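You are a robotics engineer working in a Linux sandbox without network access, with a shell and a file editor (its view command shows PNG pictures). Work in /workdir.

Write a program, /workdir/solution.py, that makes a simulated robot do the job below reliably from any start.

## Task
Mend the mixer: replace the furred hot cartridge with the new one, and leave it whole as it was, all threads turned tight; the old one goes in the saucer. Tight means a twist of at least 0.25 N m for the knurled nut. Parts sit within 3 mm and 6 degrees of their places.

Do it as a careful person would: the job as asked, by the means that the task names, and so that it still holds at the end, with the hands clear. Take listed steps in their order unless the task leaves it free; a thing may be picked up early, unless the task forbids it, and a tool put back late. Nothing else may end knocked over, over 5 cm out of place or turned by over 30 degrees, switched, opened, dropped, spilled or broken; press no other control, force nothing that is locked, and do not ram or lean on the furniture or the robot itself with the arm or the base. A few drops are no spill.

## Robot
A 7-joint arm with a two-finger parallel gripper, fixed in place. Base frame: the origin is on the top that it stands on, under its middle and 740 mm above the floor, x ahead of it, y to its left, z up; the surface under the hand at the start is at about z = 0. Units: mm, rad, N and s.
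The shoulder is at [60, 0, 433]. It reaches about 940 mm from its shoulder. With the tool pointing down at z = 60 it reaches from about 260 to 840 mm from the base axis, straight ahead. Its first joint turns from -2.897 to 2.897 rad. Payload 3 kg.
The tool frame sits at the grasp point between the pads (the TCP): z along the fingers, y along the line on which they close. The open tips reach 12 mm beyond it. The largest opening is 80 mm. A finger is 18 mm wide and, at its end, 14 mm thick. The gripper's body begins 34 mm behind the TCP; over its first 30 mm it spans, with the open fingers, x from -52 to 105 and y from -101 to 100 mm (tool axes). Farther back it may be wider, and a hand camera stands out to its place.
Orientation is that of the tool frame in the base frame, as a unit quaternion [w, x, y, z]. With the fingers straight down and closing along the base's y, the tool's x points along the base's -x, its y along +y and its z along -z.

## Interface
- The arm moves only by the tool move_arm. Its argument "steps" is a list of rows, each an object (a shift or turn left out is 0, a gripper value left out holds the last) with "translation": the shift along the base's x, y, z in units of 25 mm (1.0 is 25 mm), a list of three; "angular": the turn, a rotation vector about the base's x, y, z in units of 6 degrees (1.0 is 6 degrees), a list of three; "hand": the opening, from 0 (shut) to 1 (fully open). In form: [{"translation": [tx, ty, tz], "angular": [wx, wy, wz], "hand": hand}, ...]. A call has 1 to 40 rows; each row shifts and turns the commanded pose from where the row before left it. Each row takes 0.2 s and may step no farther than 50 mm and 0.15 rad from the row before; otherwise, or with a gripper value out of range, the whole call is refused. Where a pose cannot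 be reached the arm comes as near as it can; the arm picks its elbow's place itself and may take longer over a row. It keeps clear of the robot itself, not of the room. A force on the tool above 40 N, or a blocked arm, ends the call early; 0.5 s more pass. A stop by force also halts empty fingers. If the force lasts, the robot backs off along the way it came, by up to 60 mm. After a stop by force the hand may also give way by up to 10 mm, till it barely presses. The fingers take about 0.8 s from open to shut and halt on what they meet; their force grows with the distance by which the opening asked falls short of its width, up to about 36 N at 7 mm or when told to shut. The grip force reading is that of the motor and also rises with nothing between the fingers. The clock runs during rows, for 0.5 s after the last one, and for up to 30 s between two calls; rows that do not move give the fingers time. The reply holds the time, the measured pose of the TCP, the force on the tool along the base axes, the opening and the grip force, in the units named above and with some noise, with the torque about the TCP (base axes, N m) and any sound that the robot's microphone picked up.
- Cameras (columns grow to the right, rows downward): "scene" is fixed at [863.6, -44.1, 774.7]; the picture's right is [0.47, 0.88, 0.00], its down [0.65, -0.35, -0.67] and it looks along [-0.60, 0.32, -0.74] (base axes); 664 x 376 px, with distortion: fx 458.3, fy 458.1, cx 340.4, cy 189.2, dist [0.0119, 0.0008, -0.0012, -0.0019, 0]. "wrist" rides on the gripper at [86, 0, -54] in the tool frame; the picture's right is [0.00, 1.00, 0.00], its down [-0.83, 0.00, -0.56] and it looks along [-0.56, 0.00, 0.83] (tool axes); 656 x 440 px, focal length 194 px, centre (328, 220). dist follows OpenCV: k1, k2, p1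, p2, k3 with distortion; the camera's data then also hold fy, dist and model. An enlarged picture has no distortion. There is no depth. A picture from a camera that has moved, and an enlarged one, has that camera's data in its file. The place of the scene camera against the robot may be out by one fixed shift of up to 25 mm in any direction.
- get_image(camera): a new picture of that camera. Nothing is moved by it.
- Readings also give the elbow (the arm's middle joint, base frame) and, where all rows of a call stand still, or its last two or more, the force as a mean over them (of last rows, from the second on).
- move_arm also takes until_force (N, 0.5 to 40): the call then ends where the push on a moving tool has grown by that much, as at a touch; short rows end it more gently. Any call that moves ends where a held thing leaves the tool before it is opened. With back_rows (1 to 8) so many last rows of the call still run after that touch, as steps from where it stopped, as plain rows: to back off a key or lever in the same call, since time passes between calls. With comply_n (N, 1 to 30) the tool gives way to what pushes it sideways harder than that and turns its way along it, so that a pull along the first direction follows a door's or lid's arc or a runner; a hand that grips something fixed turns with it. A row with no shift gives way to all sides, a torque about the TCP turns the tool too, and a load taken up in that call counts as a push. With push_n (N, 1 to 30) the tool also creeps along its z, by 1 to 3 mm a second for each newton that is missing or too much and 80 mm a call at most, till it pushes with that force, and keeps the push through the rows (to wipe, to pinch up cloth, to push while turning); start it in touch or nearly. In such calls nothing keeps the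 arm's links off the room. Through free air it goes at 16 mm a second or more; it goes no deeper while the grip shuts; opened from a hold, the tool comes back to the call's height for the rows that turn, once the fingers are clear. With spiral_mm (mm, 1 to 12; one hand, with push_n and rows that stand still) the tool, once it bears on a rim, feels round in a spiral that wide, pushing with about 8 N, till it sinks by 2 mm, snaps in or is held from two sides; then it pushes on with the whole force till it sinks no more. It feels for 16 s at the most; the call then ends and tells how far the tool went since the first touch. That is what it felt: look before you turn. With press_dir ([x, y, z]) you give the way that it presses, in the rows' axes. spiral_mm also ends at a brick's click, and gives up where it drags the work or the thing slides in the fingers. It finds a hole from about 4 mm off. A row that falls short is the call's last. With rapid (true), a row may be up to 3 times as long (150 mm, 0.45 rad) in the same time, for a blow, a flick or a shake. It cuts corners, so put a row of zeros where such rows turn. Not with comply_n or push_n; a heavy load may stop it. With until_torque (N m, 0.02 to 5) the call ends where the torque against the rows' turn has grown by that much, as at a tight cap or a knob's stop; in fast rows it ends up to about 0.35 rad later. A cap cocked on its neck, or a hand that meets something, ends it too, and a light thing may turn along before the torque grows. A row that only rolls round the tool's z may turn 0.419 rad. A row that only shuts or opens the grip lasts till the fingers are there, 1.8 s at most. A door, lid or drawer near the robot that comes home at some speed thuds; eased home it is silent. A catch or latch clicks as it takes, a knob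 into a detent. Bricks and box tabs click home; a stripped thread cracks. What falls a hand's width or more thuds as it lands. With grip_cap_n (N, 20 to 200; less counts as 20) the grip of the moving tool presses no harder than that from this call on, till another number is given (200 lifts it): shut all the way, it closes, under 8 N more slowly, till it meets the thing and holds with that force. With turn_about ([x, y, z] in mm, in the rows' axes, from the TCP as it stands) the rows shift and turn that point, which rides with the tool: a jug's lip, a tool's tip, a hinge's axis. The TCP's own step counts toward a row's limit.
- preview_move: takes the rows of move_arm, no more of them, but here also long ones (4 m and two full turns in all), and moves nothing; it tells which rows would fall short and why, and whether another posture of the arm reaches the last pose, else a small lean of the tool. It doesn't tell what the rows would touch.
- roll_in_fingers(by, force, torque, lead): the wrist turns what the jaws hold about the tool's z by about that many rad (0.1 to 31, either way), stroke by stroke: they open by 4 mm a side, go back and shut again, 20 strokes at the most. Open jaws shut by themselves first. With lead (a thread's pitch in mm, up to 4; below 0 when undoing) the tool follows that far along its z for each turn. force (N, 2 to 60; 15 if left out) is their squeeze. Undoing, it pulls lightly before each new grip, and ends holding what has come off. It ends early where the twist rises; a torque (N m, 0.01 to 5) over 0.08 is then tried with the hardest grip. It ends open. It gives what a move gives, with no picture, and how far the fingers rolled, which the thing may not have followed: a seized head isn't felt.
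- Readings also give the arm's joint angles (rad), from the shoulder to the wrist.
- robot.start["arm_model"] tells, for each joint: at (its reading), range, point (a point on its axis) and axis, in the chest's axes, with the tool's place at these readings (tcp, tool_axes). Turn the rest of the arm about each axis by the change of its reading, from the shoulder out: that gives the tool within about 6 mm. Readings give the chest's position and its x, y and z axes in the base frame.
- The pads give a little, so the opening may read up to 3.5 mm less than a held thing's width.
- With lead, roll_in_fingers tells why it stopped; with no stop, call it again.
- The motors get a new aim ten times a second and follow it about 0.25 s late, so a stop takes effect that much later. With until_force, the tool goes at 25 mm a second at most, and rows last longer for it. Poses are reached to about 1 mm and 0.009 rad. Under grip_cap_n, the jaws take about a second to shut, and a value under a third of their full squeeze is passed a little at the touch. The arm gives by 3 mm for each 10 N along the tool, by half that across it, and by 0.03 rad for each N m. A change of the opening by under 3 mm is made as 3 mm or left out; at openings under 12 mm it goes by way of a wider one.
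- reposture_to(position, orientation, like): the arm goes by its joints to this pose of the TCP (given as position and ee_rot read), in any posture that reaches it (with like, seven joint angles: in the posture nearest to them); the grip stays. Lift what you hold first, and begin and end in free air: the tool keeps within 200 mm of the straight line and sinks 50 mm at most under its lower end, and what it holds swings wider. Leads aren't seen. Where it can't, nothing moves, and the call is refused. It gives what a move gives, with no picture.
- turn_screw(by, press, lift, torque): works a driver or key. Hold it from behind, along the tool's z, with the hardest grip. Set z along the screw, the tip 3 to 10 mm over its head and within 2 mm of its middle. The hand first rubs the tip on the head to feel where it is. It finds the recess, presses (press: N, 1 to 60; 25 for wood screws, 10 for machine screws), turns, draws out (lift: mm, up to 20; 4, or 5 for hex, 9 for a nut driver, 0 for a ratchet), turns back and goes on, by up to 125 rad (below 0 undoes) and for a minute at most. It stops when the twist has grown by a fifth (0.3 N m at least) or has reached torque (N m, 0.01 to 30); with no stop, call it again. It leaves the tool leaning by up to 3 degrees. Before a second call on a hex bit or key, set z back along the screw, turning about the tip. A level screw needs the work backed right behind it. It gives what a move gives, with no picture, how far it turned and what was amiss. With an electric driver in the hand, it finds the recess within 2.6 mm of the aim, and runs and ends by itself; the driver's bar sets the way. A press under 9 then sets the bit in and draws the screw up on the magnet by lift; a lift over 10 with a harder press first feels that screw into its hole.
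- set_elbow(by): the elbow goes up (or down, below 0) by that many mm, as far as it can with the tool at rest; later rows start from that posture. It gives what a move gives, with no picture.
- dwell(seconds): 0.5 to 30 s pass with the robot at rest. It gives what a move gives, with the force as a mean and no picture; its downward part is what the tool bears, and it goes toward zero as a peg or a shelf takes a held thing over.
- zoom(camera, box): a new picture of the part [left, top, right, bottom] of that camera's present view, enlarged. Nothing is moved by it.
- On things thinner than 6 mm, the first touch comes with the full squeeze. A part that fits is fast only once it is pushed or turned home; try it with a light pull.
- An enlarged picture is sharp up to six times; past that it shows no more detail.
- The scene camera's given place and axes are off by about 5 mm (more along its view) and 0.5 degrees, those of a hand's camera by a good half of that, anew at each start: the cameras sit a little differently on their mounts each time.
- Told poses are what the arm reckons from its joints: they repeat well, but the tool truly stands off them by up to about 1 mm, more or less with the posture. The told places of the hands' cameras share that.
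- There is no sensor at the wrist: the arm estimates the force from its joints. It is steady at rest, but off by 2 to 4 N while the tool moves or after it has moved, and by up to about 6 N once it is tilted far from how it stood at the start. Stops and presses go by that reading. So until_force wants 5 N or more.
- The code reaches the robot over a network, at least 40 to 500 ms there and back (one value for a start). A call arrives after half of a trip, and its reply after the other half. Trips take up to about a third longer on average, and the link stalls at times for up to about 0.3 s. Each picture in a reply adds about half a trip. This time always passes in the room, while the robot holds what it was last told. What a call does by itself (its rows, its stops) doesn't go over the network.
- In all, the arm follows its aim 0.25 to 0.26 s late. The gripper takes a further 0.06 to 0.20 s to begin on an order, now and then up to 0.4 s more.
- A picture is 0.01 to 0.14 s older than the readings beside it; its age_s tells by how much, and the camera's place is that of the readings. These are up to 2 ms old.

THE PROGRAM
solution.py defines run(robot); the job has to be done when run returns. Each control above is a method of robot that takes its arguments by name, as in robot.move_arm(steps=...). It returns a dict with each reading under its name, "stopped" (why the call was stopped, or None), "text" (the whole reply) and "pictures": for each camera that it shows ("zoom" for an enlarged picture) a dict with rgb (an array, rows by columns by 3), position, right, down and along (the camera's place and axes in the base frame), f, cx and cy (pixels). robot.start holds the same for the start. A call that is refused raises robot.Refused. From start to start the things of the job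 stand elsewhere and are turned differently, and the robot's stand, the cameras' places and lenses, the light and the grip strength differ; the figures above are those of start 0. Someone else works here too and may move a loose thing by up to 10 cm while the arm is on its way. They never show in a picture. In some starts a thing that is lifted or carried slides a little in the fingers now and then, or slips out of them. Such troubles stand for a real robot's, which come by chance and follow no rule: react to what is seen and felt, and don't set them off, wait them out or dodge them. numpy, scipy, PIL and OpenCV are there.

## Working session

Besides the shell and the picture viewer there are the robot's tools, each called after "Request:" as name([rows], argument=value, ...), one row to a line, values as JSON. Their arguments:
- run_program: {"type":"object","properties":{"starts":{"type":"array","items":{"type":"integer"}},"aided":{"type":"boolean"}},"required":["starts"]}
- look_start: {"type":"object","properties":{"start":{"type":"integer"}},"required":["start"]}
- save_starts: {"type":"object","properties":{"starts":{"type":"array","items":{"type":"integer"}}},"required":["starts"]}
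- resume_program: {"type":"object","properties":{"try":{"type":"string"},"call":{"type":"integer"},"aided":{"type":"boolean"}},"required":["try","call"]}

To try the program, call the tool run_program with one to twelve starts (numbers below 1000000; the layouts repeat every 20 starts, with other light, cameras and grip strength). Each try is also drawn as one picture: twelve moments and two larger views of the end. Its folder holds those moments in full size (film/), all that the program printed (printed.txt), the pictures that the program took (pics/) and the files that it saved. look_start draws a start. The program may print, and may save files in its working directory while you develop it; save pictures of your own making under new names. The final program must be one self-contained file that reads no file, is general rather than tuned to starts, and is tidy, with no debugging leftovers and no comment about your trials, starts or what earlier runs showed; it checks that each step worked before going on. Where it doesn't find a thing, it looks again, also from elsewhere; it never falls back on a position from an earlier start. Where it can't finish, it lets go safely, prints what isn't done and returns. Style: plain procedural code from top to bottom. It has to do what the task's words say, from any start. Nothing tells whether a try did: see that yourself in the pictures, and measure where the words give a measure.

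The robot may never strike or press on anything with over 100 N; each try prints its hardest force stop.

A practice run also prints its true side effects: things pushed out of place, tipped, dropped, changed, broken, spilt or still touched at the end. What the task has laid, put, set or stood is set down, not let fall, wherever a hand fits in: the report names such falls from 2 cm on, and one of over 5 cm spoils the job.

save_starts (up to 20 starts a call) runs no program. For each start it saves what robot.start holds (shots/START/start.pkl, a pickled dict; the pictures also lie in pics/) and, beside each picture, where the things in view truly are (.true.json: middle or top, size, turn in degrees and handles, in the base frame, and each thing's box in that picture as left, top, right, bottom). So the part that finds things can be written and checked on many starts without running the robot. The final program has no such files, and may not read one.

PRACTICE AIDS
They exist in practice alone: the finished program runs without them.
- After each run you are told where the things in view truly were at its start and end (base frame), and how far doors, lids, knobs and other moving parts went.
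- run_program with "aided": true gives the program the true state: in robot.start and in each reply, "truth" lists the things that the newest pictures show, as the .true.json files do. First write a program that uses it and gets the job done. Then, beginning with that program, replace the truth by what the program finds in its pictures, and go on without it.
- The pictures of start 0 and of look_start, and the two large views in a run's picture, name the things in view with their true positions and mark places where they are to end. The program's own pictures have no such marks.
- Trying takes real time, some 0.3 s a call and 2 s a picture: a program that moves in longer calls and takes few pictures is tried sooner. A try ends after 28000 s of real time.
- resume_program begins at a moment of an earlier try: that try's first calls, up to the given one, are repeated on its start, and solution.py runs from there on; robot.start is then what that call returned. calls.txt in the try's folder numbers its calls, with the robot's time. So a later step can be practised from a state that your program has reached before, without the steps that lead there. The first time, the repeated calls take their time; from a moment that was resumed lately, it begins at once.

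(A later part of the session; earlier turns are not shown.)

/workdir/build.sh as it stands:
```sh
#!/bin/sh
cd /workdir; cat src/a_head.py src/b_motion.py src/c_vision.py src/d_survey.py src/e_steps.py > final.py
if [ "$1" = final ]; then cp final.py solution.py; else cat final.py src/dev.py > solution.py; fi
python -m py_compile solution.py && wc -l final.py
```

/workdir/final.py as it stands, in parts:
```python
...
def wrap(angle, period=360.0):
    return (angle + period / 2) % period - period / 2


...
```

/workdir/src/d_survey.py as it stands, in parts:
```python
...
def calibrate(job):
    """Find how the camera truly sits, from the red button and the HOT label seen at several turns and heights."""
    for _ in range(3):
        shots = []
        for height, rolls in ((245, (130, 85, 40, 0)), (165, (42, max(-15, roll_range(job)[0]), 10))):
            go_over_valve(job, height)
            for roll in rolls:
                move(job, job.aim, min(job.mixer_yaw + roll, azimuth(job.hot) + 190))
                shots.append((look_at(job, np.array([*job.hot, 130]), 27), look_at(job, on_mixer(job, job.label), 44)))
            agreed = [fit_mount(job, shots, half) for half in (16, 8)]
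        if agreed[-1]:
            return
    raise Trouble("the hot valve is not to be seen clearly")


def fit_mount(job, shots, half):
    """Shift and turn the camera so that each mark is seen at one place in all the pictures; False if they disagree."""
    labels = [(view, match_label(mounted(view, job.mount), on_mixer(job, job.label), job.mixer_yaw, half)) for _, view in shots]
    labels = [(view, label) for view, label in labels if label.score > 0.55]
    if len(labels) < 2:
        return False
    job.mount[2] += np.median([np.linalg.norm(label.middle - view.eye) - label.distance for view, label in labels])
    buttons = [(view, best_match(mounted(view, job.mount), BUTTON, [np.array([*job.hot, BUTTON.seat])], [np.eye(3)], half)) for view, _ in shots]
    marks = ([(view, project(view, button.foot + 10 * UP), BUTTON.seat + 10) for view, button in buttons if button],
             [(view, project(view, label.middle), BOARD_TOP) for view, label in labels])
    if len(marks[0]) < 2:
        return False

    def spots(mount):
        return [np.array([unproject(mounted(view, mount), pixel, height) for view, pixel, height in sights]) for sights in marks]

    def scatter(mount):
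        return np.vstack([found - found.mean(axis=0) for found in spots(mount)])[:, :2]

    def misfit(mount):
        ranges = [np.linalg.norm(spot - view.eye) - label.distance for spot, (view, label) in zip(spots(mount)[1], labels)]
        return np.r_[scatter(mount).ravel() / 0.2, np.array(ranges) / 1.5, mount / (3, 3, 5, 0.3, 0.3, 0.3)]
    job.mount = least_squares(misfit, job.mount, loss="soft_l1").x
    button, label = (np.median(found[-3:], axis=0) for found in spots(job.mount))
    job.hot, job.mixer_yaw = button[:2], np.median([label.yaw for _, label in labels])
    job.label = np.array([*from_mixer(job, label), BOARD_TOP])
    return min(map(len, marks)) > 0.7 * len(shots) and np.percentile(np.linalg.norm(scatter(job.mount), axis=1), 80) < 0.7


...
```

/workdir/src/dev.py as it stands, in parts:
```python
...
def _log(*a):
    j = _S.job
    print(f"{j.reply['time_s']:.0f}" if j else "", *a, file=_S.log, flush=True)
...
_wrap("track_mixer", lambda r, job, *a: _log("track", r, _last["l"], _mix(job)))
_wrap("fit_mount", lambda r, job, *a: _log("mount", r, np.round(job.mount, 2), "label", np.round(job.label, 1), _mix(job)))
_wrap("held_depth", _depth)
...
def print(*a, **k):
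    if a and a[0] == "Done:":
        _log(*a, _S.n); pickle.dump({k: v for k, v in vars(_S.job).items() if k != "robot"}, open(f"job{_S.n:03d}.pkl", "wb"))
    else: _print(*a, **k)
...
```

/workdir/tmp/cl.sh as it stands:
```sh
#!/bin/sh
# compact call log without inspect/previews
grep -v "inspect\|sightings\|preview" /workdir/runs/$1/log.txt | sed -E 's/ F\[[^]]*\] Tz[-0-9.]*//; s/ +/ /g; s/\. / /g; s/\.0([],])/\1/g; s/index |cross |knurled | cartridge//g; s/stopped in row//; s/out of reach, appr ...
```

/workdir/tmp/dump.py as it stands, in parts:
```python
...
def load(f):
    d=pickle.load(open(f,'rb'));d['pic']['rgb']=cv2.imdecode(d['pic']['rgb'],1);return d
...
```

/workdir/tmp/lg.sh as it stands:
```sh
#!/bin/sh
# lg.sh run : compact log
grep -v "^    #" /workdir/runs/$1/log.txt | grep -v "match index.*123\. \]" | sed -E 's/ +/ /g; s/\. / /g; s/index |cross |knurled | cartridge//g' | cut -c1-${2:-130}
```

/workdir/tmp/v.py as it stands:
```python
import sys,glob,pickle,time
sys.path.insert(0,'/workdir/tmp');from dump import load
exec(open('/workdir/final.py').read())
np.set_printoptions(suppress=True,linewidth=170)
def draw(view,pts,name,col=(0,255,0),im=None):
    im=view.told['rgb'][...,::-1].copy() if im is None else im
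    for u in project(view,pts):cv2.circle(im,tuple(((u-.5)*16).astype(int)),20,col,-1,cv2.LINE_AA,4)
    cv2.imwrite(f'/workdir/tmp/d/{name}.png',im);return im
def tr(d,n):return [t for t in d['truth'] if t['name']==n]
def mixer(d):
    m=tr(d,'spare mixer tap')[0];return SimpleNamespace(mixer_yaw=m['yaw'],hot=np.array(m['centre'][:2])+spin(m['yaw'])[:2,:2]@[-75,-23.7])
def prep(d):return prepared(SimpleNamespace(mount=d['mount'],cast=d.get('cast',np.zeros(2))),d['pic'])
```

```bash
cd /workdir; for r in runs/049_*; do echo "== $r $(grep -h cast $r/log.txt) $(grep -h 'mount' $r/log.txt | tail -1 | sed -E 's/ +/ /g; s/label \[[^]]*\]//')"; grep -h "match new\|SEARCH\|UNWIND" $r/log.txt | sed -E 's/ +/ /g; s/yaw[^t(]*//g' | cut -c1-110; done
```

```text
== runs/049_start256 21 cast [0.01 0.05] 58 mount True [-2.9 -2.72 10.44 -0. 0.11 0.13]  hot err [-0.5 -0.1] yaw 23.2/23.0
18 match new cartridge [284.2 253.8 4. ] true [289.0, 251.0, 34.0] tilt 0 (0.77, 0.91)
== runs/049_start260 20 cast [-0.05 -0.03] 56 mount True [ 1.52 -4.19 -5.11 -0.25 -0.02 -0.06]  hot err [-0.6 -0.4] yaw -30.0/-30.0
17 match new cartridge [117. 261.5 4. ] true [113.0, 259.0, 34.0] tilt 0 (0.79, 0.65)
== runs/049_start264 21 cast [-0.02  0.02] 49 mount True [ 1.23 -0.34 4.82 0.1 -0.04 -0.08]  hot err [-0.5 0.5] yaw 80.6/81.0
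6 UNWIND
19 match new cartridge [-85.8 337.6 4. ] true [-85.0, 336.0, 34.0] tilt 0 (0.77, 0.94)
== runs/049_start265 23 cast [ 0.02 -0.04] 58 mount True [-0.81 1.07 -1.83 -0.1 0.12 0.11]  hot err [0.5 0.9] yaw -15.0/-15.0
15 match new cartridge [191.8 281.1 4. ] true [190.0, 283.0, 34.0] tilt 0 (0.56, 0.71)
== runs/049_start266 20 cast [-0.03 -0.01] 54 mount True [-1.52 0.29 0.47 0.01 0.41 0.24]  hot err [-0.5 0.5] yaw 8.4/9.0
16 match new cartridge [252.7 254.8 4. ] true [252.0, 258.0, 34.0] tilt 0 (0.79, 0.88)
== runs/049_start267 27 cast [-0.04 -0.02] 58 mount True [ 1.8 -2.48 7.85 0.01 0.23 -0.05]  hot err [-0.7 -0.5] yaw 52.6/52.0
23 match new cartridge [-99.2 266.5 4. ] true [-98.0, 270.0, 34.0] tilt 0 (0.79, 0.83)
== runs/049_start268 22 cast [0.07 0.03] 56 mount True [-0.35 -1.76 1.79 -0.25 -0.04 -0.02]  hot err [-0.3 0.3] yaw -26.6/-27.0
18 match new cartridge [279.4 316.6 4. ] true [281.0, 315.0, 34.0] tilt 0 (0.77, 0.88)
== runs/049_start269 23 cast [0.03 0.01] 108 mount True [-1.12 -2.16 2.03 -0.06 0.15 0.14]  hot err [ 1.1 -0.2] yaw -37.6/-38.0
18 match new cartridge [146.6 250.3 4. ] true [144.0, 251.0, 34.0] tilt 0 (0.78, 0.67)
== runs/049_start270 24 cast [-0.04  0.01] 59 mount True [-1.18 4.2 -0.94 -0.42 -0.29 -0.11]  hot err [-0.1 0.1] yaw 45.6/46.0
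5 UNWIND
20 match new cartridge [-17.7 343.6 4. ] true [-13.0, 347.0, 34.0] tilt 0 (0.76, 0.92)
== runs/049_start271 19 cast [0.03 0.04] 49 mount True [ 2.48 -0.42 -6.33 -0.01 0.01 -0.05]  hot err [ 0.4 -0.8] yaw -51.1/-51.0
12 match new cartridge [313.7 7.3 4. ] true [313.0, 16.0, 34.0] tilt 0 (0.46, 0.5)
== runs/049_start280 21 cast [-0.    0.01] 54 mount True [-1.43 -1.55 0.01 0.04 -0.04 0.02]  hot err [-0.6 -0.5] yaw -30.0/-30.0
17 match new cartridge [111.9 261.3 4. ] true [113.0, 259.0, 34.0] tilt 0 (0.8, 0.63)
== runs/049_start289 24 cast [0.03 0.03] 60 mount True [ 0.22 -1.7 0.41 0.01 0.21 0.1 ]  hot err [1.1 0.4] yaw -37.6/-38.0
20 match new cartridge [147.5 249.5 4. ] true [144.0, 251.0, 34.0] tilt 0 (0.78, 0.69)
```

```bash
cd /workdir; sh tmp/cl.sh 049_start269 170 | grep -v "match button" | sed -n 14,75p; sh tmp/lg.sh 049_start269 | grep -c "match button None"; grep -h "match index" runs/049_start269/log.txt | sed -E 's/ +/ /g; s/yaw[^t(]*//g' | cut -c1-110 | head -24
```

```text
23 Done: find the mixer 17
 #19 31 take_track move p[333.7, 164.4, 244.8] o80.0 q[0.2, -0.3, 0.5, 3, 0.3, 0.5, 1] 
31 track True 0.74 hot err [ 3 -0.8] yaw -37.6/-38.0
 #21 33 go_over_valve move p[332.8, 165.7, 244.6] o80.0 q[0.2, -0.3, 0.5, 3, 0.3, 0.5, 1] 
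 #22 37 calibrate move p[333, 165.6, 244.4] o80.0 q[0.5, -0.3, 0, 3, 0, 0.5, -1.1] 
 #25 40 calibrate move p[333.1, 165.5, 244.7] o80.0 q[0.4, -0.3, 0.2, 3, 0.1, 0.5, -0.4] 
 #28 44 calibrate move p[332.8, 165.2, 245] o80.0 q[0.3, -0.3, 0.3, 3, 0.2, 0.5, 0.4] 
 #31 47 calibrate move p[332.7, 165.5, 244.5] o80.0 q[0.2, -0.3, 0.5, 3, 0.3, 0.5, 1] 
47 mount True [-1.04 -3.44 2.37 -0.35 0.05 0.05] label [ 0.4 -40.4 35 ] hot err [ 1.3 -0.7] yaw -37.6/-38.0
47 mount True [-1.04 -3.41 2.62 -0.33 0.05 0.05] label [ 0.3 -40.3 35 ] hot err [ 1.3 -0.8] yaw -37.6/-38.0
 #35 53 take_track move p[331, 165.2, 165.3] o80.0 q[0, 0.1, 0.5, 3, -0.2, 0.1, 1.4] 
53 track True 0.71 hot err [-0 0.8] yaw -37.6/-38.0
 #37 55 go_over_valve move p[330.3, 166.9, 165.6] o80.0 q[0, 0.1, 0.5, 3, -0.2, 0.1, 1.4] 
 #38 57 calibrate move p[330.1, 166.8, 165.1] o80.0 q[-0.1, 0.1, 0.6, 3, -0.3, 0.1, 0.7] 
 #41 61 calibrate move p[330.4, 166.9, 165.8] o80.0 q[0.1, 0.1, 0.4, 3, -0.2, 0.1, 1.6] 
 #44 64 calibrate move p[330.5, 166.9, 165.2] o80.0 q[0, 0.1, 0.4, 3, -0.2, 0.1, 1.2] 
64 mount False [-1.35 -1.77 1.93 0.03 0.19 0.13] label [ -0.6 -40.5 35 ] hot err [ 1.1 -0.4] yaw -37.6/-38.0
64 mount False [-1.33 -1.84 1.79 0.01 0.18 0.13] label [ -0.8 -40.5 35 ] hot err [ 1.2 -0.5] yaw -37.6/-38.0
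 #48 74 take_track move p[331.1, 165.9, 244.8] o80.0 q[0.1, -0.3, 0.5, 3, 0.4, 0.5, 1] 
74 track True 0.74 hot err [ 2.1 -0.9] yaw -37.6/-38.0
 #50 76 go_over_valve move p[332.6, 164.8, 244.7] o80.0 q[0.1, -0.3, 0.5, 3, 0.4, 0.5, 1] 
 #51 80 calibrate move p[332.5, 165.3, 245.4] o80.0 q[0.5, -0.3, 0.1, 3, 0, 0.5, -1.1] 
 #54 83 calibrate move p[332.3, 164.9, 244.9] o80.0 q[0.4, -0.3, 0.2, 3, 0.1, 0.5, -0.4] 
 #57 86 calibrate move p[332, 165, 244.5] o80.0 q[0.2, -0.3, 0.4, 3, 0.2, 0.5, 0.3] 
 #60 90 calibrate move p[332.6, 165.1, 245.4] o80.0 q[0.1, -0.3, 0.5, 3, 0.3, 0.5, 1] 
90 mount True [-0.82 -3.4 2.63 -0.32 0.03 0.02] label [ 0.5 -40.3 35 ] hot err [ 1.2 -0.6] yaw -37.6/-38.0
90 mount True [-0.78 -3.22 2.71 -0.28 0.03 0.02] label [ 0.5 -40.4 35 ] hot err [ 1.3 -0.5] yaw -37.6/-38.0
 #64 97 take_track move p[331.6, 165.9, 165.2] o80.0 q[-0, 0.1, 0.5, 3, -0.3, 0.1, 1.4] 
97 track True 0.7 hot err [-0.2 0.8] yaw -37.6/-38.0
 #66 99 go_over_valve move p[329.7, 167.1, 165.2] o80.0 q[-0, 0.1, 0.5, 3, -0.3, 0.1, 1.4] 
 #67 101 calibrate move p[329.6, 166.8, 164.8] o80.0 q[-0.1, 0.1, 0.6, 3, -0.3, 0.1, 0.7] 
 #70 105 calibrate move p[329.9, 166.8, 165.4] o80.0 q[0.1, 0.1, 0.4, 3, -0.2, 0.1, 1.6] 
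 #73 108 calibrate move p[330, 166.8, 164.8] o80.0 q[-0, 0.1, 0.5, 3, -0.2, 0.1, 1.2] 
108 mount True [-1.09 -1.94 2.25 -0 0.13 0.13] label [ -0.6 -40.2 35 ] hot err [ 1.1 -0.3] yaw -37.6/-38.0
108 mount True [-1.12 -2.16 2.03 -0.06 0.15 0.14] label [ -0.6 -40.4 35 ] hot err [ 1.1 -0.2] yaw -37.6/-38.0
108 Done: locate the hot valve 75
108 Done: find the saucer and the new 75
 #76 114 leave move p[330, 166.8, 164.9] o80.0 q[-0, 0.1, 0.5, 3, -0.2, 0.1, 1.2] 
 #77 121 leave move p[329.5, 166.6, 300] o80.0 q[0.1, -0.6, 0.5, 2.9, 0.4, 0.7, 0.8] 
0
47 match index button [330.4 168.1 123. ] true [330.0, 166.0, 129.0] tilt 0 (0.67, 1.0)
47 match index button [332.5 168. 123. ] true [330.0, 166.0, 129.0] tilt 0 (0.63, 1.0)
47 match index button [333.9 166.3 123. ] true [330.0, 166.0, 129.0] tilt 0 (0.63, 1.0)
47 match index button [334.2 164.2 123. ] true [330.0, 166.0, 129.0] tilt 0 (0.65, 1.0)
47 match index button [331.3 165.3 123. ] true [330.0, 166.0, 129.0] tilt 0 (0.68, 1.0)
47 match index button [331.3 165.3 123. ] true [330.0, 166.0, 129.0] tilt 0 (0.62, 1.0)
47 match index button [331.2 165.2 123. ] true [330.0, 166.0, 129.0] tilt 0 (0.62, 1.0)
47 match index button [331.5 165.2 123. ] true [330.0, 166.0, 129.0] tilt 0 (0.66, 1.0)
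64 match index button [331.3 165.3 123. ] true [330.0, 166.0, 129.0] tilt 0 (0.69, 1.0)
64 match index button [331.3 165.3 123. ] true [330.0, 166.0, 129.0] tilt 0 (0.63, 1.0)
64 match index button [331.1 165.3 123. ] true [330.0, 166.0, 129.0] tilt 0 (0.63, 1.0)
64 match index button [331.5 165.3 123. ] true [330.0, 166.0, 129.0] tilt 0 (0.65, 1.0)
64 match index button [329.8 165.7 123. ] true [330.0, 166.0, 129.0] tilt 0 (0.68, 1.0)
64 match index button [330.4 166.4 123. ] true [330.0, 166.0, 129.0] tilt 0 (0.69, 1.0)
64 match index button [330.2 166.2 123. ] true [330.0, 166.0, 129.0] tilt 0 (0.69, 1.0)
64 match index button [331.1 165.9 123. ] true [330.0, 166.0, 129.0] tilt 0 (0.69, 1.0)
64 match index button [331.6 165.8 123. ] true [330.0, 166.0, 129.0] tilt 0 (0.63, 1.0)
64 match index button [331.8 165.5 123. ] true [330.0, 166.0, 129.0] tilt 0 (0.63, 1.0)
64 match index button [332. 165.1 123. ] true [330.0, 166.0, 129.0] tilt 0 (0.65, 1.0)
64 match index button [331. 165.7 123. ] true [330.0, 166.0, 129.0] tilt 0 (0.68, 1.0)
64 match index button [331. 165.6 123. ] true [330.0, 166.0, 129.0] tilt 0 (0.69, 1.0)
64 match index button [331.3 165.6 123. ] true [330.0, 166.0, 129.0] tilt 0 (0.68, 1.0)
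90 match index button [331.2 165.9 123. ] true [330.0, 166.0, 129.0] tilt 0 (0.68, 1.0)
90 match index button [331.6 165.9 123. ] true [330.0, 166.0, 129.0] tilt 0 (0.64, 1.0)
```

```bash
cd /workdir; python - <<'E'
def sub(f,a,b):
    s=open(f).read();assert s.count(a)==1,(f,a,s.count(a));open(f,'w').write(s.replace(a,b))
S='src/d_survey.py'
sub(S,'''    for _ in range(3):
        shots = []''','''    for tolerance in (1.0, 1.4, 1.8):
        shots = []''')
sub(S,'''            agreed = [fit_mount(job, shots, half) for half in (16, 8)]
        if agreed[-1]:''','''            scatters = [fit_mount(job, shots, half) for half in (16, 8)]
        if scatters[-1] < tolerance:''')
sub(S,'''at one place in all the pictures; False if they disagree."""''','''at one place in all the pictures; returns how far they disagree."""''')
sub(S,'''    if len(labels) < 2:
        return False''','''    if len(labels) < 2:
        return np.inf''')
sub(S,'''    if len(marks[0]) < 2:
        return False''','''    if len(marks[0]) < 2:
        return np.inf''')
sub(S,"    return min(map(len, marks)) > 0.7 * len(shots) and np.percentile(np.linalg.norm(scatter(job.mount), axis=1), 80) < 0.7\n",
"    return np.percentile(np.linalg.norm(scatter(job.mount), axis=1), 80) if min(map(len, marks)) > 0.7 * len(shots) else np.inf\n")
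sub('src/dev.py','_log("mount", r,','_log("mount", round(float(r), 2),')
E
./build.sh
```

```text
1445 final.py
```

Request:
run_program(starts=[255,256,260,284,285,286,287,288,269,290,291,275], aided=true)

```text
start 255: the program ran to its end; ended at 751 s after 416 calls; force stops 0; side effects: none; picture: runs/050_start255/film.png
truly, at the start (base frame, mm): spare mixer tap middle [379.0, 324.0, 124.0], turned -37.0 degrees; chrome shroud middle [304.0, 349.0, 79.0], turned -37.0 degrees; cross head middle [304.0, 349.0, 112.0], turned -37.0 degrees; chrome shroud middle [425.0, 260.0, 79.0], turned -37.0 degrees; cross head middle [425.0, 260.0, 112.0], turned -37.0 degrees; hot index button middle [304.0, 349.0, 129.0], turned -37.0 degrees; cold index button middle [425.0, 260.0, 129.0], turned -37.0 degrees; mixer scrap top [624.0, 297.0, 5.0], turned 10.0 degrees; saucer middle [624.0, 297.0, 12.0], turned 10.0 degrees; mixer tap leaflet middle [321.0, 603.0, 133.0], turned 5.0 degrees
truly, at the end (base frame, mm): spare mixer tap middle [377.0, 323.0, 124.0], turned -35.0 degrees; chrome shroud middle [302.0, 347.0, 79.0], turned -35.0 degrees; cross head middle [301.0, 346.0, 112.0], turned -37.0 degrees; chrome shroud middle [424.0, 260.0, 79.0], turned -35.0 degrees; cross head middle [424.0, 260.0, 112.0], turned -35.0 degrees; hot index button middle [302.0, 347.0, 129.0], turned -35.0 degrees; cold index button middle [424.0, 260.0, 129.0], turned -35.0 degrees; furred hot cartridge middle [625.0, 296.0, 35.0], turned 32.0 degrees; mixer scrap top [624.0, 297.0, 5.0], turned 10.0 degrees; mixer tap leaflet middle [321.0, 603.0, 133.0], turned 5.0 degrees; blue parts tray middle [42.0, 319.0, 5.0], turned 7.0 degrees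; saucer middle [624.0, 297.0, 12.0], turned 10.0 degrees
SEARCH new cartridge [ 93.6 304.6   4. ] yaw -0 up 1.0 true [94.0, 305.0, 34.0] yaw 7.0 tilt 0

start 256: the program ran to its end; ended at 1007 s after 535 calls; force stops 0; side effects: none; picture: runs/050_start256/film.png
truly, at the start (base frame, mm): spare mixer tap middle [569.0, 220.0, 124.0], turned 23.0 degrees; new cartridge middle [289.0, 251.0, 34.0], turned 12.0 degrees; chrome shroud middle [510.0, 169.0, 79.0], turned 23.0 degrees; cross head middle [510.0, 169.0, 112.0], turned 23.0 degrees; chrome shroud middle [648.0, 227.0, 79.0], turned 23.0 degrees; cross head middle [648.0, 227.0, 112.0], turned 23.0 degrees; hot index button middle [510.0, 169.0, 129.0], turned 23.0 degrees; cold index button middle [648.0, 227.0, 129.0], turned 23.0 degrees; mixer scrap top [803.0, 216.0, 5.0], turned 0.0 degrees; blue parts tray middle [236.0, 260.0, 5.0], turned 12.0 degrees; mixer tap leaflet middle [644.0, 489.0, 133.0], turned -5.0 degrees
truly, at the end (base frame, mm): spare mixer tap middle [568.0, 220.0, 124.0], turned 23.0 degrees; chrome shroud middle [508.0, 168.0, 79.0], turned -60.0 degrees; cross head middle [509.0, 169.0, 112.0], turned 26.0 degrees; chrome shroud middle [647.0, 227.0, 79.0], turned 23.0 degrees; cross head middle [647.0, 227.0, 112.0], turned 23.0 degrees; hot index button middle [509.0, 169.0, 129.0], turned 33.0 degrees; cold index button middle [647.0, 227.0, 129.0], turned 23.0 degrees; furred hot cartridge middle [781.0, 209.0, 35.0], turned 21.0 degrees; mixer scrap top [803.0, 216.0, 5.0], turned 0.0 degrees; mixer tap leaflet middle [644.0, 489.0, 133.0], turned -5.0 degrees; blue parts tray middle [236.0, 260.0, 5.0], turned 12.0 degrees; saucer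 middle [803.0, 216.0, 12.0], turned 0.0 degrees
SLIP shroud [470.  75. 114.] call 311
SEARCH shroud [416.8  30.8  25. ] yaw -57 up 0.0 true [406.0, 47.0, 24.0] yaw -146.0 tilt 90
SEARCH shroud [416.8  30.2  25. ] yaw -57 up 0.0 true [406.0, 47.0, 24.0] yaw -146.0 tilt 90
RIGHTED shroud
SEARCH shroud [503.9   0.2   0. ] yaw -0 up 1.0 true [504.0, 0.0, 21.0] yaw -83.0 tilt 0
SEARCH shroud [557.6 -16.8   0. ] yaw -0 up 1.0 true [558.0, -17.0, 21.0] yaw -84.0 tilt 0
SEARCH index button [368.2  39.8   0. ] yaw 0 up 1.0 true [368.0, 40.0, 7.0] yaw 19.0 tilt 0

start 260: the program ran to its end; ended at 714 s after 379 calls; force stops 0; side effects: none; picture: runs/050_start260/film.png
truly, at the start (base frame, mm): spare mixer tap middle [376.0, 273.0, 124.0], turned -30.0 degrees; new cartridge middle [113.0, 259.0, 34.0], turned 0.0 degrees; chrome shroud middle [299.0, 290.0, 79.0], turned -30.0 degrees; cross head middle [299.0, 290.0, 112.0], turned -30.0 degrees; chrome shroud middle [429.0, 215.0, 79.0], turned -30.0 degrees; cross head middle [429.0, 215.0, 112.0], turned -30.0 degrees; hot index button middle [299.0, 290.0, 129.0], turned -30.0 degrees; cold index button middle [429.0, 215.0, 129.0], turned -30.0 degrees; mixer scrap top [622.0, 277.0, 5.0], turned -2.0 degrees
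truly, at the end (base frame, mm): spare mixer tap middle [374.0, 272.0, 124.0], turned -29.0 degrees; chrome shroud middle [296.0, 287.0, 79.0], turned -29.0 degrees; cross head middle [297.0, 287.0, 112.0], turned -26.0 degrees; chrome shroud middle [428.0, 215.0, 79.0], turned -29.0 degrees; cross head middle [428.0, 215.0, 112.0], turned -29.0 degrees; hot index button middle [297.0, 288.0, 129.0], turned -30.0 degrees; cold index button middle [428.0, 215.0, 129.0], turned -29.0 degrees; furred hot cartridge middle [627.0, 276.0, 35.0], turned 26.0 degrees; mixer scrap top [622.0, 277.0, 5.0], turned -2.0 degrees; mixer tap leaflet middle [302.0, 542.0, 133.0], turned 2.0 degrees; blue parts tray middle [63.0, 279.0, 5.0], turned 0.0 degrees; saucer middle [622.0, 277.0, 12.0], turned -2.0 degrees
SEARCH new cartridge [112.2 258.9   4. ] yaw -0 up 1.0 true [113.0, 259.0, 34.0] yaw 0.0 tilt 0

start 284: the program ran to its end; ended at 688 s after 407 calls; force stops 0; side effects: none; picture: runs/050_start284/film.png
truly, at the start (base frame, mm): spare mixer tap middle [88.0, 565.0, 124.0], turned 81.0 degrees; chrome shroud middle [100.0, 487.0, 79.0], turned 81.0 degrees; cross head middle [100.0, 487.0, 112.0], turned 81.0 degrees; chrome shroud middle [124.0, 635.0, 79.0], turned 81.0 degrees; cross head middle [124.0, 635.0, 112.0], turned 81.0 degrees; hot index button middle [100.0, 487.0, 129.0], turned 81.0 degrees; cold index button middle [124.0, 635.0, 129.0], turned 81.0 degrees; mixer scrap top [263.0, 791.0, 5.0], turned 20.0 degrees
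truly, at the end (base frame, mm): spare mixer tap middle [88.0, 563.0, 124.0], turned 81.0 degrees; chrome shroud middle [100.0, 485.0, 79.0], turned 81.0 degrees; cross head middle [100.0, 486.0, 112.0], turned 79.0 degrees; chrome shroud middle [123.0, 633.0, 79.0], turned 81.0 degrees; cross head middle [123.0, 633.0, 112.0], turned 81.0 degrees; hot index button middle [101.0, 485.0, 129.0], turned 82.0 degrees; cold index button middle [124.0, 634.0, 129.0], turned 81.0 degrees; furred hot cartridge middle [259.0, 768.0, 35.0], turned 76.0 degrees; mixer scrap top [263.0, 791.0, 5.0], turned 20.0 degrees; mixer tap leaflet middle [-138.0, 719.0, 133.0], turned 42.0 degrees; blue parts tray middle [-136.0, 321.0, 5.0], turned 39.0 degrees
SEARCH new cartridge [-84.9 336.9   4. ] yaw -0 up 1.0 true [-85.0, 336.0, 34.0] yaw 39.0 tilt 0
RIGHTED new cartridge
SEARCH new cartridge [309.7 591.7   0. ] yaw -0 up 1.0 true [310.0, 591.0, 30.0] yaw 0.0 tilt 0

start 285: the program ran to its end; ended at 662 s after 358 calls; force stops 0; side effects: none; picture: runs/050_start285/film.png
truly, at the start (base frame, mm): spare mixer tap middle [473.0, 341.0, 124.0], turned -15.0 degrees; new cartridge middle [190.0, 283.0, 34.0], turned -10.0 degrees; chrome shroud middle [394.0, 337.0, 79.0], turned -15.0 degrees; cross head middle [394.0, 337.0, 112.0], turned -15.0 degrees; chrome shroud middle [539.0, 298.0, 79.0], turned -15.0 degrees; cross head middle [539.0, 298.0, 112.0], turned -15.0 degrees; hot index button middle [394.0, 337.0, 129.0], turned -15.0 degrees; cold index button middle [539.0, 298.0, 129.0], turned -15.0 degrees; mixer scrap top [749.0, 281.0, 5.0], turned 36.0 degrees; saucer middle [749.0, 281.0, 12.0], turned 36.0 degrees
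truly, at the end (base frame, mm): spare mixer tap middle [472.0, 340.0, 124.0], turned -14.0 degrees; chrome shroud middle [393.0, 335.0, 79.0], turned -14.0 degrees; cross head middle [393.0, 335.0, 112.0], turned -13.0 degrees; chrome shroud middle [538.0, 298.0, 79.0], turned -14.0 degrees; cross head middle [538.0, 298.0, 112.0], turned -14.0 degrees; hot index button middle [393.0, 335.0, 129.0], turned -18.0 degrees; cold index button middle [539.0, 298.0, 129.0], turned -14.0 degrees; furred hot cartridge middle [755.0, 283.0, 35.0], turned 21.0 degrees; mixer scrap top [749.0, 281.0, 5.0], turned 36.0 degrees; mixer tap leaflet middle [411.0, 583.0, 133.0], turned 2.0 degrees; blue parts tray middle [144.0, 311.0, 5.0], turned -10.0 degrees

start 286: the program ran to its end; ended at 968 s after 525 calls; force stops 0; side effects: none; picture: runs/050_start286/film.png
truly, at the start (base frame, mm): spare mixer tap middle [549.0, 132.0, 124.0], turned 9.0 degrees; new cartridge middle [252.0, 258.0, 34.0], turned 2.0 degrees; chrome shroud middle [478.0, 97.0, 79.0], turned 9.0 degrees; cross head middle [478.0, 97.0, 112.0], turned 9.0 degrees; chrome shroud middle [627.0, 120.0, 79.0], turned 9.0 degrees; cross head middle [627.0, 120.0, 112.0], turned 9.0 degrees; hot index button middle [478.0, 97.0, 129.0], turned 9.0 degrees; cold index button middle [627.0, 120.0, 129.0], turned 9.0 degrees; mixer scrap top [779.0, 233.0, 5.0], turned -9.0 degrees; mixer tap leaflet middle [584.0, 536.0, 133.0], turned 5.0 degrees; blue parts tray middle [201.0, 276.0, 5.0], turned 2.0 degrees
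truly, at the end (base frame, mm): spare mixer tap middle [548.0, 132.0, 124.0], turned 8.0 degrees; chrome shroud middle [477.0, 98.0, 79.0], turned 28.0 degrees; cross head middle [477.0, 97.0, 112.0], turned 8.0 degrees; chrome shroud middle [625.0, 120.0, 79.0], turned 9.0 degrees; cross head middle [625.0, 120.0, 112.0], turned 9.0 degrees; hot index button middle [477.0, 98.0, 129.0], turned 9.0 degrees; cold index button middle [626.0, 120.0, 129.0], turned 8.0 degrees; furred hot cartridge middle [776.0, 227.0, 35.0], turned 18.0 degrees; mixer scrap top [779.0, 233.0, 5.0], turned -9.0 degrees; saucer middle [779.0, 233.0, 12.0], turned -9.0 degrees; blue parts tray middle [201.0, 276.0, 5.0], turned 2.0 degrees
SLIP knurled nut [548. -33. 118.] call 216
SEARCH knurled nut [651.  -66.3  24. ] yaw 0 up -1.0 true [652.0, -65.0, 12.0] yaw 124.0 tilt 180
SEARCH knurled nut [650.7 -66.5  24. ] yaw -0 up -1.0 true [652.0, -65.0, 12.0] yaw 124.0 tilt 180
RIGHTED knurled nut
SEARCH knurled nut [209.8 295.5  28. ] yaw -0 up -1.0 true [210.0, 297.0, 16.0] yaw -99.0 tilt 180
RIGHTED knurled nut
SEARCH knurled nut [212.6 328.4  24.5] yaw 95 up -0.0 true [213.0, 318.0, 25.0] yaw -174.0 tilt 90
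RIGHTED knurled nut
SEARCH knurled nut [199.  329.3   4. ] yaw -0 up 1.0 true [199.0, 331.0, 16.0] yaw 180.0 tilt 0
SEARCH shroud [364.  369.9   0. ] yaw -0 up 1.0 true [364.0, 371.0, 21.0] yaw 44.0 tilt 0

start 287: the program ran to its end; ended at 782 s after 434 calls; force stops 0; side effects: none; picture: runs/050_start287/film.png
truly, at the start (base frame, mm): spare mixer tap middle [196.0, 356.0, 124.0], turned 52.0 degrees; new cartridge middle [-98.0, 270.0, 34.0], turned 51.0 degrees; chrome shroud middle [169.0, 282.0, 79.0], turned 52.0 degrees; cross head middle [169.0, 282.0, 112.0], turned 52.0 degrees; chrome shroud middle [261.0, 400.0, 79.0], turned 52.0 degrees; cross head middle [261.0, 400.0, 112.0], turned 52.0 degrees; hot index button middle [169.0, 282.0, 129.0], turned 52.0 degrees; cold index button middle [261.0, 400.0, 129.0], turned 52.0 degrees; mixer scrap top [289.0, 618.0, 5.0], turned 21.0 degrees; saucer middle [289.0, 618.0, 12.0], turned 21.0 degrees; mixer tap leaflet middle [-53.0, 672.0, 133.0], turned 52.0 degrees
truly, at the end (base frame, mm): spare mixer tap middle [193.0, 351.0, 124.0], turned 52.0 degrees; chrome shroud middle [164.0, 277.0, 79.0], turned 52.0 degrees; cross head middle [165.0, 277.0, 112.0], turned 53.0 degrees; chrome shroud middle [257.0, 395.0, 79.0], turned 52.0 degrees; cross head middle [257.0, 395.0, 112.0], turned 52.0 degrees; hot index button middle [165.0, 277.0, 129.0], turned 150.0 degrees; cold index button middle [257.0, 395.0, 129.0], turned 52.0 degrees; furred hot cartridge middle [289.0, 625.0, 35.0], turned 64.0 degrees; mixer scrap top [289.0, 618.0, 5.0], turned 21.0 degrees; blue parts tray middle [-145.0, 244.0, 5.0], turned 51.0 degrees
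SEARCH new cartridge [-97.5 270.8   4. ] yaw -0 up 1.0 true [-98.0, 270.0, 34.0] yaw 51.0 tilt 0
RIGHTED new cartridge
SEARCH new cartridge [375.8 490.4   0. ] yaw -0 up 1.0 true [375.0, 490.0, 30.0] yaw 33.0 tilt 0
SEARCH index button [ 17.6 373.4   0. ] yaw 0 up 1.0 true [18.0, 372.0, 7.0] yaw 97.0 tilt 0

start 288: the program ran to its end; ended at 570 s after 359 calls; force stops 0; side effects: none; picture: runs/050_start288/film.png
truly, at the start (base frame, mm): spare mixer tap middle [586.0, 196.0, 124.0], turned -27.0 degrees; new cartridge middle [281.0, 315.0, 34.0], turned 10.0 degrees; chrome shroud middle [508.0, 208.0, 79.0], turned -27.0 degrees; cross head middle [508.0, 208.0, 112.0], turned -27.0 degrees; chrome shroud middle [643.0, 141.0, 79.0], turned -27.0 degrees; cross head middle [643.0, 141.0, 112.0], turned -27.0 degrees; hot index button middle [508.0, 208.0, 129.0], turned -27.0 degrees; cold index button middle [643.0, 141.0, 129.0], turned -27.0 degrees; mixer scrap top [843.0, 350.0, 5.0], turned 26.0 degrees
truly, at the end (base frame, mm): spare mixer tap middle [586.0, 195.0, 124.0], turned -26.0 degrees; chrome shroud middle [508.0, 208.0, 79.0], turned -33.0 degrees; cross head middle [507.0, 208.0, 112.0], turned -24.0 degrees; chrome shroud middle [642.0, 141.0, 79.0], turned -26.0 degrees; cross head middle [642.0, 141.0, 112.0], turned -26.0 degrees; hot index button middle [508.0, 207.0, 129.0], turned -25.0 degrees; cold index button middle [642.0, 141.0, 129.0], turned -26.0 degrees; furred hot cartridge middle [817.0, 340.0, 35.0], turned 24.0 degrees; mixer scrap top [843.0, 350.0, 5.0], turned 26.0 degrees; blue parts tray middle [228.0, 326.0, 5.0], turned 10.0 degrees; mixer tap leaflet middle [503.0, 604.0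, 133.0], turned 0.0 degrees

start 269: the program ran to its end; ended at 787 s after 378 calls; force stops 0; side effects: none; picture: runs/050_start269/film.png
truly, at the start (base frame, mm): spare mixer tap middle [404.0, 139.0, 124.0], turned -38.0 degrees; chrome shroud middle [330.0, 166.0, 79.0], turned -38.0 degrees; cross head middle [330.0, 166.0, 112.0], turned -38.0 degrees; chrome shroud middle [448.0, 74.0, 79.0], turned -38.0 degrees; cross head middle [448.0, 74.0, 112.0], turned -38.0 degrees; hot index button middle [330.0, 166.0, 129.0], turned -38.0 degrees; cold index button middle [448.0, 74.0, 129.0], turned -38.0 degrees; mixer scrap top [708.0, 293.0, 5.0], turned -17.0 degrees; saucer middle [708.0, 293.0, 12.0], turned -17.0 degrees
truly, at the end (base frame, mm): spare mixer tap middle [402.0, 139.0, 124.0], turned -37.0 degrees; chrome shroud middle [328.0, 165.0, 79.0], turned -37.0 degrees; cross head middle [328.0, 165.0, 112.0], turned -35.0 degrees; chrome shroud middle [447.0, 75.0, 79.0], turned -37.0 degrees; cross head middle [447.0, 75.0, 112.0], turned -37.0 degrees; hot index button middle [328.0, 165.0, 129.0], turned -37.0 degrees; cold index button middle [447.0, 74.0, 129.0], turned -37.0 degrees; furred hot cartridge middle [713.0, 296.0, 35.0], turned 24.0 degrees; mixer scrap top [708.0, 293.0, 5.0], turned -17.0 degrees; blue parts tray middle [92.0, 267.0, 5.0], turned 5.0 degrees; mixer tap leaflet middle [278.0, 543.0, 133.0], turned -5.0 degrees
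SEARCH new cartridge [143.8 251.8   4. ] yaw -0 up 1.0 true [144.0, 251.0, 34.0] yaw 5.0 tilt 0

start 290: the program ran to its end; ended at 587 s after 358 calls; force stops 0; side effects: none; picture: runs/050_start290/film.png
truly, at the start (base frame, mm): spare mixer tap middle [252.0, 483.0, 124.0], turned 46.0 degrees; new cartridge middle [-13.0, 347.0, 34.0], turned 57.0 degrees; chrome shroud middle [217.0, 413.0, 79.0], turned 46.0 degrees; cross head middle [217.0, 413.0, 112.0], turned 46.0 degrees; chrome shroud middle [322.0, 520.0, 79.0], turned 46.0 degrees; cross head middle [322.0, 520.0, 112.0], turned 46.0 degrees; hot index button middle [217.0, 413.0, 129.0], turned 46.0 degrees; cold index button middle [322.0, 520.0, 129.0], turned 46.0 degrees; mixer scrap top [337.0, 709.0, 5.0], turned 44.0 degrees; saucer middle [337.0, 709.0, 12.0], turned 44.0 degrees
truly, at the end (base frame, mm): spare mixer tap middle [251.0, 483.0, 124.0], turned 45.0 degrees; chrome shroud middle [214.0, 414.0, 79.0], turned 45.0 degrees; cross head middle [215.0, 414.0, 112.0], turned 45.0 degrees; chrome shroud middle [321.0, 520.0, 79.0], turned 45.0 degrees; cross head middle [321.0, 520.0, 112.0], turned 45.0 degrees; hot index button middle [215.0, 413.0, 129.0], turned 45.0 degrees; cold index button middle [321.0, 520.0, 129.0], turned 45.0 degrees; furred hot cartridge middle [331.0, 699.0, 35.0], turned 68.0 degrees; mixer scrap top [337.0, 709.0, 5.0], turned 44.0 degrees; blue parts tray middle [-57.0, 316.0, 5.0], turned 57.0 degrees; saucer middle [337.0, 709.0, 12.0], turned 44.0 degrees

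start 291: the program ran to its end; ended at 573 s after 358 calls; force stops 0; side effects: none; picture: runs/050_start291/film.png
truly, at the start (base frame, mm): spare mixer tap middle [540.0, -122.0, 124.0], turned -51.0 degrees; new cartridge middle [313.0, 16.0, 34.0], turned -50.0 degrees; chrome shroud middle [475.0, -78.0, 79.0], turned -51.0 degrees; cross head middle [475.0, -78.0, 112.0], turned -51.0 degrees; chrome shroud middle [569.0, -195.0, 79.0], turned -51.0 degrees; cross head middle [569.0, -195.0, 112.0], turned -51.0 degrees; hot index button middle [475.0, -78.0, 129.0], turned -51.0 degrees; cold index button middle [569.0, -195.0, 129.0], turned -51.0 degrees; mixer scrap top [738.0, -261.0, 5.0], turned -53.0 degrees; mixer tap leaflet middle [649.0, 95.0, 133.0], turned -49.0 degrees
truly, at the end (base frame, mm): spare mixer tap middle [539.0, -121.0, 124.0], turned -51.0 degrees; chrome shroud middle [473.0, -78.0, 79.0], turned -51.0 degrees; cross head middle [474.0, -78.0, 112.0], turned -50.0 degrees; chrome shroud middle [568.0, -194.0, 79.0], turned -51.0 degrees; cross head middle [568.0, -194.0, 112.0], turned -51.0 degrees; hot index button middle [473.0, -78.0, 129.0], turned -51.0 degrees; cold index button middle [568.0, -194.0, 129.0], turned -51.0 degrees; furred hot cartridge middle [743.0, -261.0, 35.0], turned -21.0 degrees; mixer scrap top [738.0, -261.0, 5.0], turned -53.0 degrees; mixer tap leaflet middle [649.0, 95.0, 133.0], turned -49.0 degrees; blue parts tray middle [296.0, 67.0, 5.0], turned -50.0 degrees; saucer middle [738.0, -261.0, 12.0], turned -53.0 degrees

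start 275: the program ran to its end; ended at 779 s after 391 calls; force stops 0; side effects: none; picture: runs/050_start275/film.png
truly, at the start (base frame, mm): spare mixer tap middle [379.0, 324.0, 124.0], turned -37.0 degrees; new cartridge middle [94.0, 305.0, 34.0], turned 7.0 degrees; chrome shroud middle [304.0, 349.0, 79.0], turned -37.0 degrees; cross head middle [304.0, 349.0, 112.0], turned -37.0 degrees; chrome shroud middle [425.0, 260.0, 79.0], turned -37.0 degrees; cross head middle [425.0, 260.0, 112.0], turned -37.0 degrees; hot index button middle [304.0, 349.0, 129.0], turned -37.0 degrees; cold index button middle [425.0, 260.0, 129.0], turned -37.0 degrees; mixer scrap top [624.0, 297.0, 5.0], turned 10.0 degrees; mixer tap leaflet middle [321.0, 603.0, 133.0], turned 5.0 degrees; blue parts tray middle [42.0, 319.0, 5.0], turned 7.0 degrees; saucer middle [624.0, 297.0, 12.0], turned 10.0 degrees
truly, at the end (base frame, mm): spare mixer tap middle [378.0, 324.0, 124.0], turned -36.0 degrees; chrome shroud middle [303.0, 349.0, 79.0], turned -36.0 degrees; cross head middle [303.0, 349.0, 112.0], turned -37.0 degrees; chrome shroud middle [424.0, 260.0, 79.0], turned -36.0 degrees; cross head middle [424.0, 260.0, 112.0], turned -36.0 degrees; hot index button middle [303.0, 348.0, 129.0], turned -36.0 degrees; cold index button middle [424.0, 260.0, 129.0], turned -36.0 degrees; furred hot cartridge middle [621.0, 297.0, 35.0], turned 28.0 degrees; mixer scrap top [624.0, 297.0, 5.0], turned 10.0 degrees; mixer tap leaflet middle [321.0, 603.0, 133.0], turned 5.0 degrees; blue parts tray middle [42.0, 319.0, 5.0], turned 7.0 degrees; saucer middle [624.0, 297.0, 12.0], turned 10.0 degrees
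```

```bash
cd /workdir; cp -r src tmp/src_050; cat tmp/contacts.py | head -20; python tmp/contacts.py runs/050_* | cut -c1-170 | head -40; grep -h "fingers rolled" runs/050_*/log.txt | sed -E 's/.*Tz([-0-9.]+) q[^]]*\]/\1/' | cut -c1-150; grep -c UNWIND runs/050_*/log.txt | tr '\n' ' '
cat > tmp/t25.py <<'E'
exec(open('/workdir/tmp/v.py').read())
out=[]
for run in sorted(glob.glob('/workdir/runs/0[345]*_start*')):
    if int(run.split('/')[-1][:3])<35 or 'Done: press' not in open(run+'/log.txt').read():continue
    d=pickle.load(open(sorted(glob.glob(run+'/d*.pkl'))[-1],'rb'))
    if not d['truth']:continue
    hs=sorted(tr(d,'cross head'),key=lambda t:np.linalg.norm(t['centre'][:2]-d['hot']));m=tr(d,'spare mixer tap')
    if hs and m:out.append((wrap(hs[0]['yaw']-m[0]['yaw'],90),hs[0]['tilt'],run[-3:]))
print(sorted(int(o[0]) for o in out),max(o[1] for o in out))
E
python tmp/t25.py
```

```text
import re,sys,glob,collections,numpy as np
S=collections.defaultdict(list)
for f in sys.argv[1:]:
    for l in open(f+'/log.txt'):
        m=re.match(r'\s+#(\d+) (\d+) (\S+) (\S+) p\[(.*?)\] o(\S+) F\[(.*?)\] Tz(\S+) q\[(.*?)\] ?(.*)',l)
        if m:
            p=eval(m[5]);F=np.array(eval(m[7]));S[m[3]].append((np.hypot(*F[:2]),abs(float(m[8])),F[2],f[-3:],int(m[1]),p[2],float(m[6]),m[10][:40]))
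for k,v in S.items():
    a=np.array([x[:3] for x in v]);print(f"{k:18s} n{len(v):4d} Fxy p50 {np.median(a[:,0]):.1f} p95 {np.percentile(a[:,0],95):.1f} max {a[:,0].max():.1f} | Tz p95 {np.percentile(a[:,1],95):.2f} max {a[:,1].max():.2f} | Fz {a[:,2].min():.1f}..{a[:,2].max():.1f}", [(x[3],x[4],round(x[0],1),x[1],x[5],x[6]) for x in sorted(v,key=lambda x:-x[0]-8*x[1])[:3] if x[0]>5.5 or x[1]>.4])
survey             n  12 Fxy p50 0.8 p95 2.9 max 4.0 | Tz p95 0.16 max 0.17 | Fz -2.7..2.1 []
take_track         n 591 Fxy p50 1.2 p95 2.4 max 4.2 | Tz p95 0.21 max 0.44 | Fz -4.0..4.0 []
go_over_valve      n 204 Fxy p50 1.2 p95 2.4 max 4.3 | Tz p95 0.24 max 0.33 | Fz -3.8..3.0 []
calibrate          n  84 Fxy p50 0.9 p95 2.2 max 2.8 | Tz p95 0.22 max 0.26 | Fz -3.1..2.7 []
take_off           n 240 Fxy p50 1.2 p95 2.6 max 6.0 | Tz p95 0.24 max 0.46 | Fz -4.1..6.4 [('287', 94, np.float64(6.0), 0.23, 90.3, 40.3), ('290', 94, np.float64(6.0), 0
lower_onto         n 120 Fxy p50 1.0 p95 2.5 max 4.0 | Tz p95 0.21 max 0.30 | Fz -3.2..3.7 []
park               n  48 Fxy p50 0.8 p95 1.6 max 1.8 | Tz p95 0.29 max 0.37 | Fz -2.2..2.9 []
unscrew            n 256 Fxy p50 3.3 p95 6.6 max 8.2 | Tz p95 0.21 max 0.36 | Fz -13.1..8.1 [('288', 139, np.float64(7.4), 0.22, 93.5, 40.5), ('290', 143, np.float64(8.1)
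regrip_nut         n1131 Fxy p50 1.3 p95 4.1 max 8.8 | Tz p95 0.23 max 0.44 | Fz -9.0..8.8 [('269', 290, np.float64(8.8), 0.05, 90.3, 39.9), ('269', 286, np.float64(6.4),
lay_in_saucer      n  38 Fxy p50 1.1 p95 2.1 max 2.8 | Tz p95 0.23 max 0.27 | Fz -2.7..2.2 []
unwind             n   4 Fxy p50 1.6 p95 1.6 max 1.6 | Tz p95 0.12 max 0.12 | Fz -0.7..0.1 []
reposture          n   4 Fxy p50 0.7 p95 1.2 max 1.2 | Tz p95 0.16 max 0.18 | Fz -0.1..0.1 []
pick               n 126 Fxy p50 1.1 p95 2.6 max 4.0 | Tz p95 0.21 max 0.26 | Fz -2.5..3.9 []
put_on             n 183 Fxy p50 1.2 p95 4.2 max 8.0 | Tz p95 0.24 max 0.42 | Fz -3.7..19.2 [('288', 350, np.float64(8.0), 0.02, 136.8, 17.7), ('290', 349, np.float64(6.8
refit              n 120 Fxy p50 1.2 p95 2.6 max 4.3 | Tz p95 0.21 max 0.39 | Fz -4.5..4.1 []
tighten            n 201 Fxy p50 2.7 p95 6.5 max 8.6 | Tz p95 0.26 max 0.48 | Fz -6.8..7.9 [('290', 223, np.float64(8.6), 0.15, 94.2, 40.3), ('255', 321, np.float64(8.4),
leave              n  24 Fxy p50 1.5 p95 2.5 max 4.2 | Tz p95 0.20 max 0.25 | Fz -2.9..2.2 []
find_fallen        n   2 Fxy p50 1.6 p95 1.9 max 1.9 | Tz p95 0.10 max 0.10 | Fz -2.2..0.7 []
take_askew         n  30 Fxy p50 1.3 p95 2.1 max 3.0 | Tz p95 0.19 max 0.21 | Fz -3.5..2.4 []
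raise_elbow        n   6 Fxy p50 1.2 p95 1.8 max 2.0 | Tz p95 0.14 max 0.16 | Fz -2.7..0.1 []
set_right          n  48 Fxy p50 1.1 p95 3.2 max 4.3 | Tz p95 0.43 max 0.48 | Fz -2.5..3.5 [('256', 414, np.float64(4.3), 0.48, 48.7, 67.8), ('256', 413, np.float64(3.4),
0.17 ['fingers rolled: 0.908']
0.05 ['fingers rolled: 0.0', 'stopped: the twist at the wrist rose to the torque asked for']
-0.09 ['fingers rolled: 0.14', 'stopped: the twist at the wrist rose to the torque asked for']
-0.06 ['fingers rolled: 0.157', 'stopped: the twist at the wrist rose to the torque asked for']
0.26 ['fingers rolled: 0.017', 'stopped: the twist at the wrist rose to the torque asked for']
-0.15 ['fingers rolled: 0.157', 'stopped: the twist at the wrist rose to the torque asked for']
0.02 ['fingers rolled: 0.244', 'stopped: the twist at the wrist rose to the torque asked for']
0.05 ['fingers rolled: 0.017', 'stopped: the twist at the wrist rose to the torque asked for']
0.15 ['fingers rolled: 0.157', 'stopped: the twist at the wrist rose to the torque asked for']
0.04 ['fingers rolled: 0.314', 'stopped: the twist at the wrist rose to the torque asked for']
-0.12 ['fingers rolled: 0.157', 'stopped: the twist at the wrist rose to the torque asked for']
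-0.1 ['fingers rolled: 0.017', 'stopped: the twist at the wrist rose to the torque asked for']
0.03 ['fingers rolled: 0.332', 'stopped: the twist at the wrist rose to the torque asked for']
runs/050_start255/log.txt:2 runs/050_start256/log.txt:0 runs/050_start260/log.txt:0 runs/050_start269/log.txt:0 runs/050_start275/log.txt:0 runs/050_start284/log.txt:0 runs/050_start285/log.txt:0 runs/050_start286/log.txt:1 runs/050_start287/log.txt:1 runs/050_start288/log.txt:0 runs/050_start290/log.txt:0 runs/050_start291/log.txt:0 [-4, -4, -3, -3, -3, -3, -3, -3, -3, -3, -3, -3, -3, -3, -3, -3, -2, -2, -2, -2, -2, -2, -2, -2, -2, -2, -1, -1, -1, -1, -1, 0, 0, 0, 0, 0, 0, 0, 1, 1, 1, 1, 1, 1, 1, 2, 2, 2, 2, 3, 3, 3, 3, 3] 0
```

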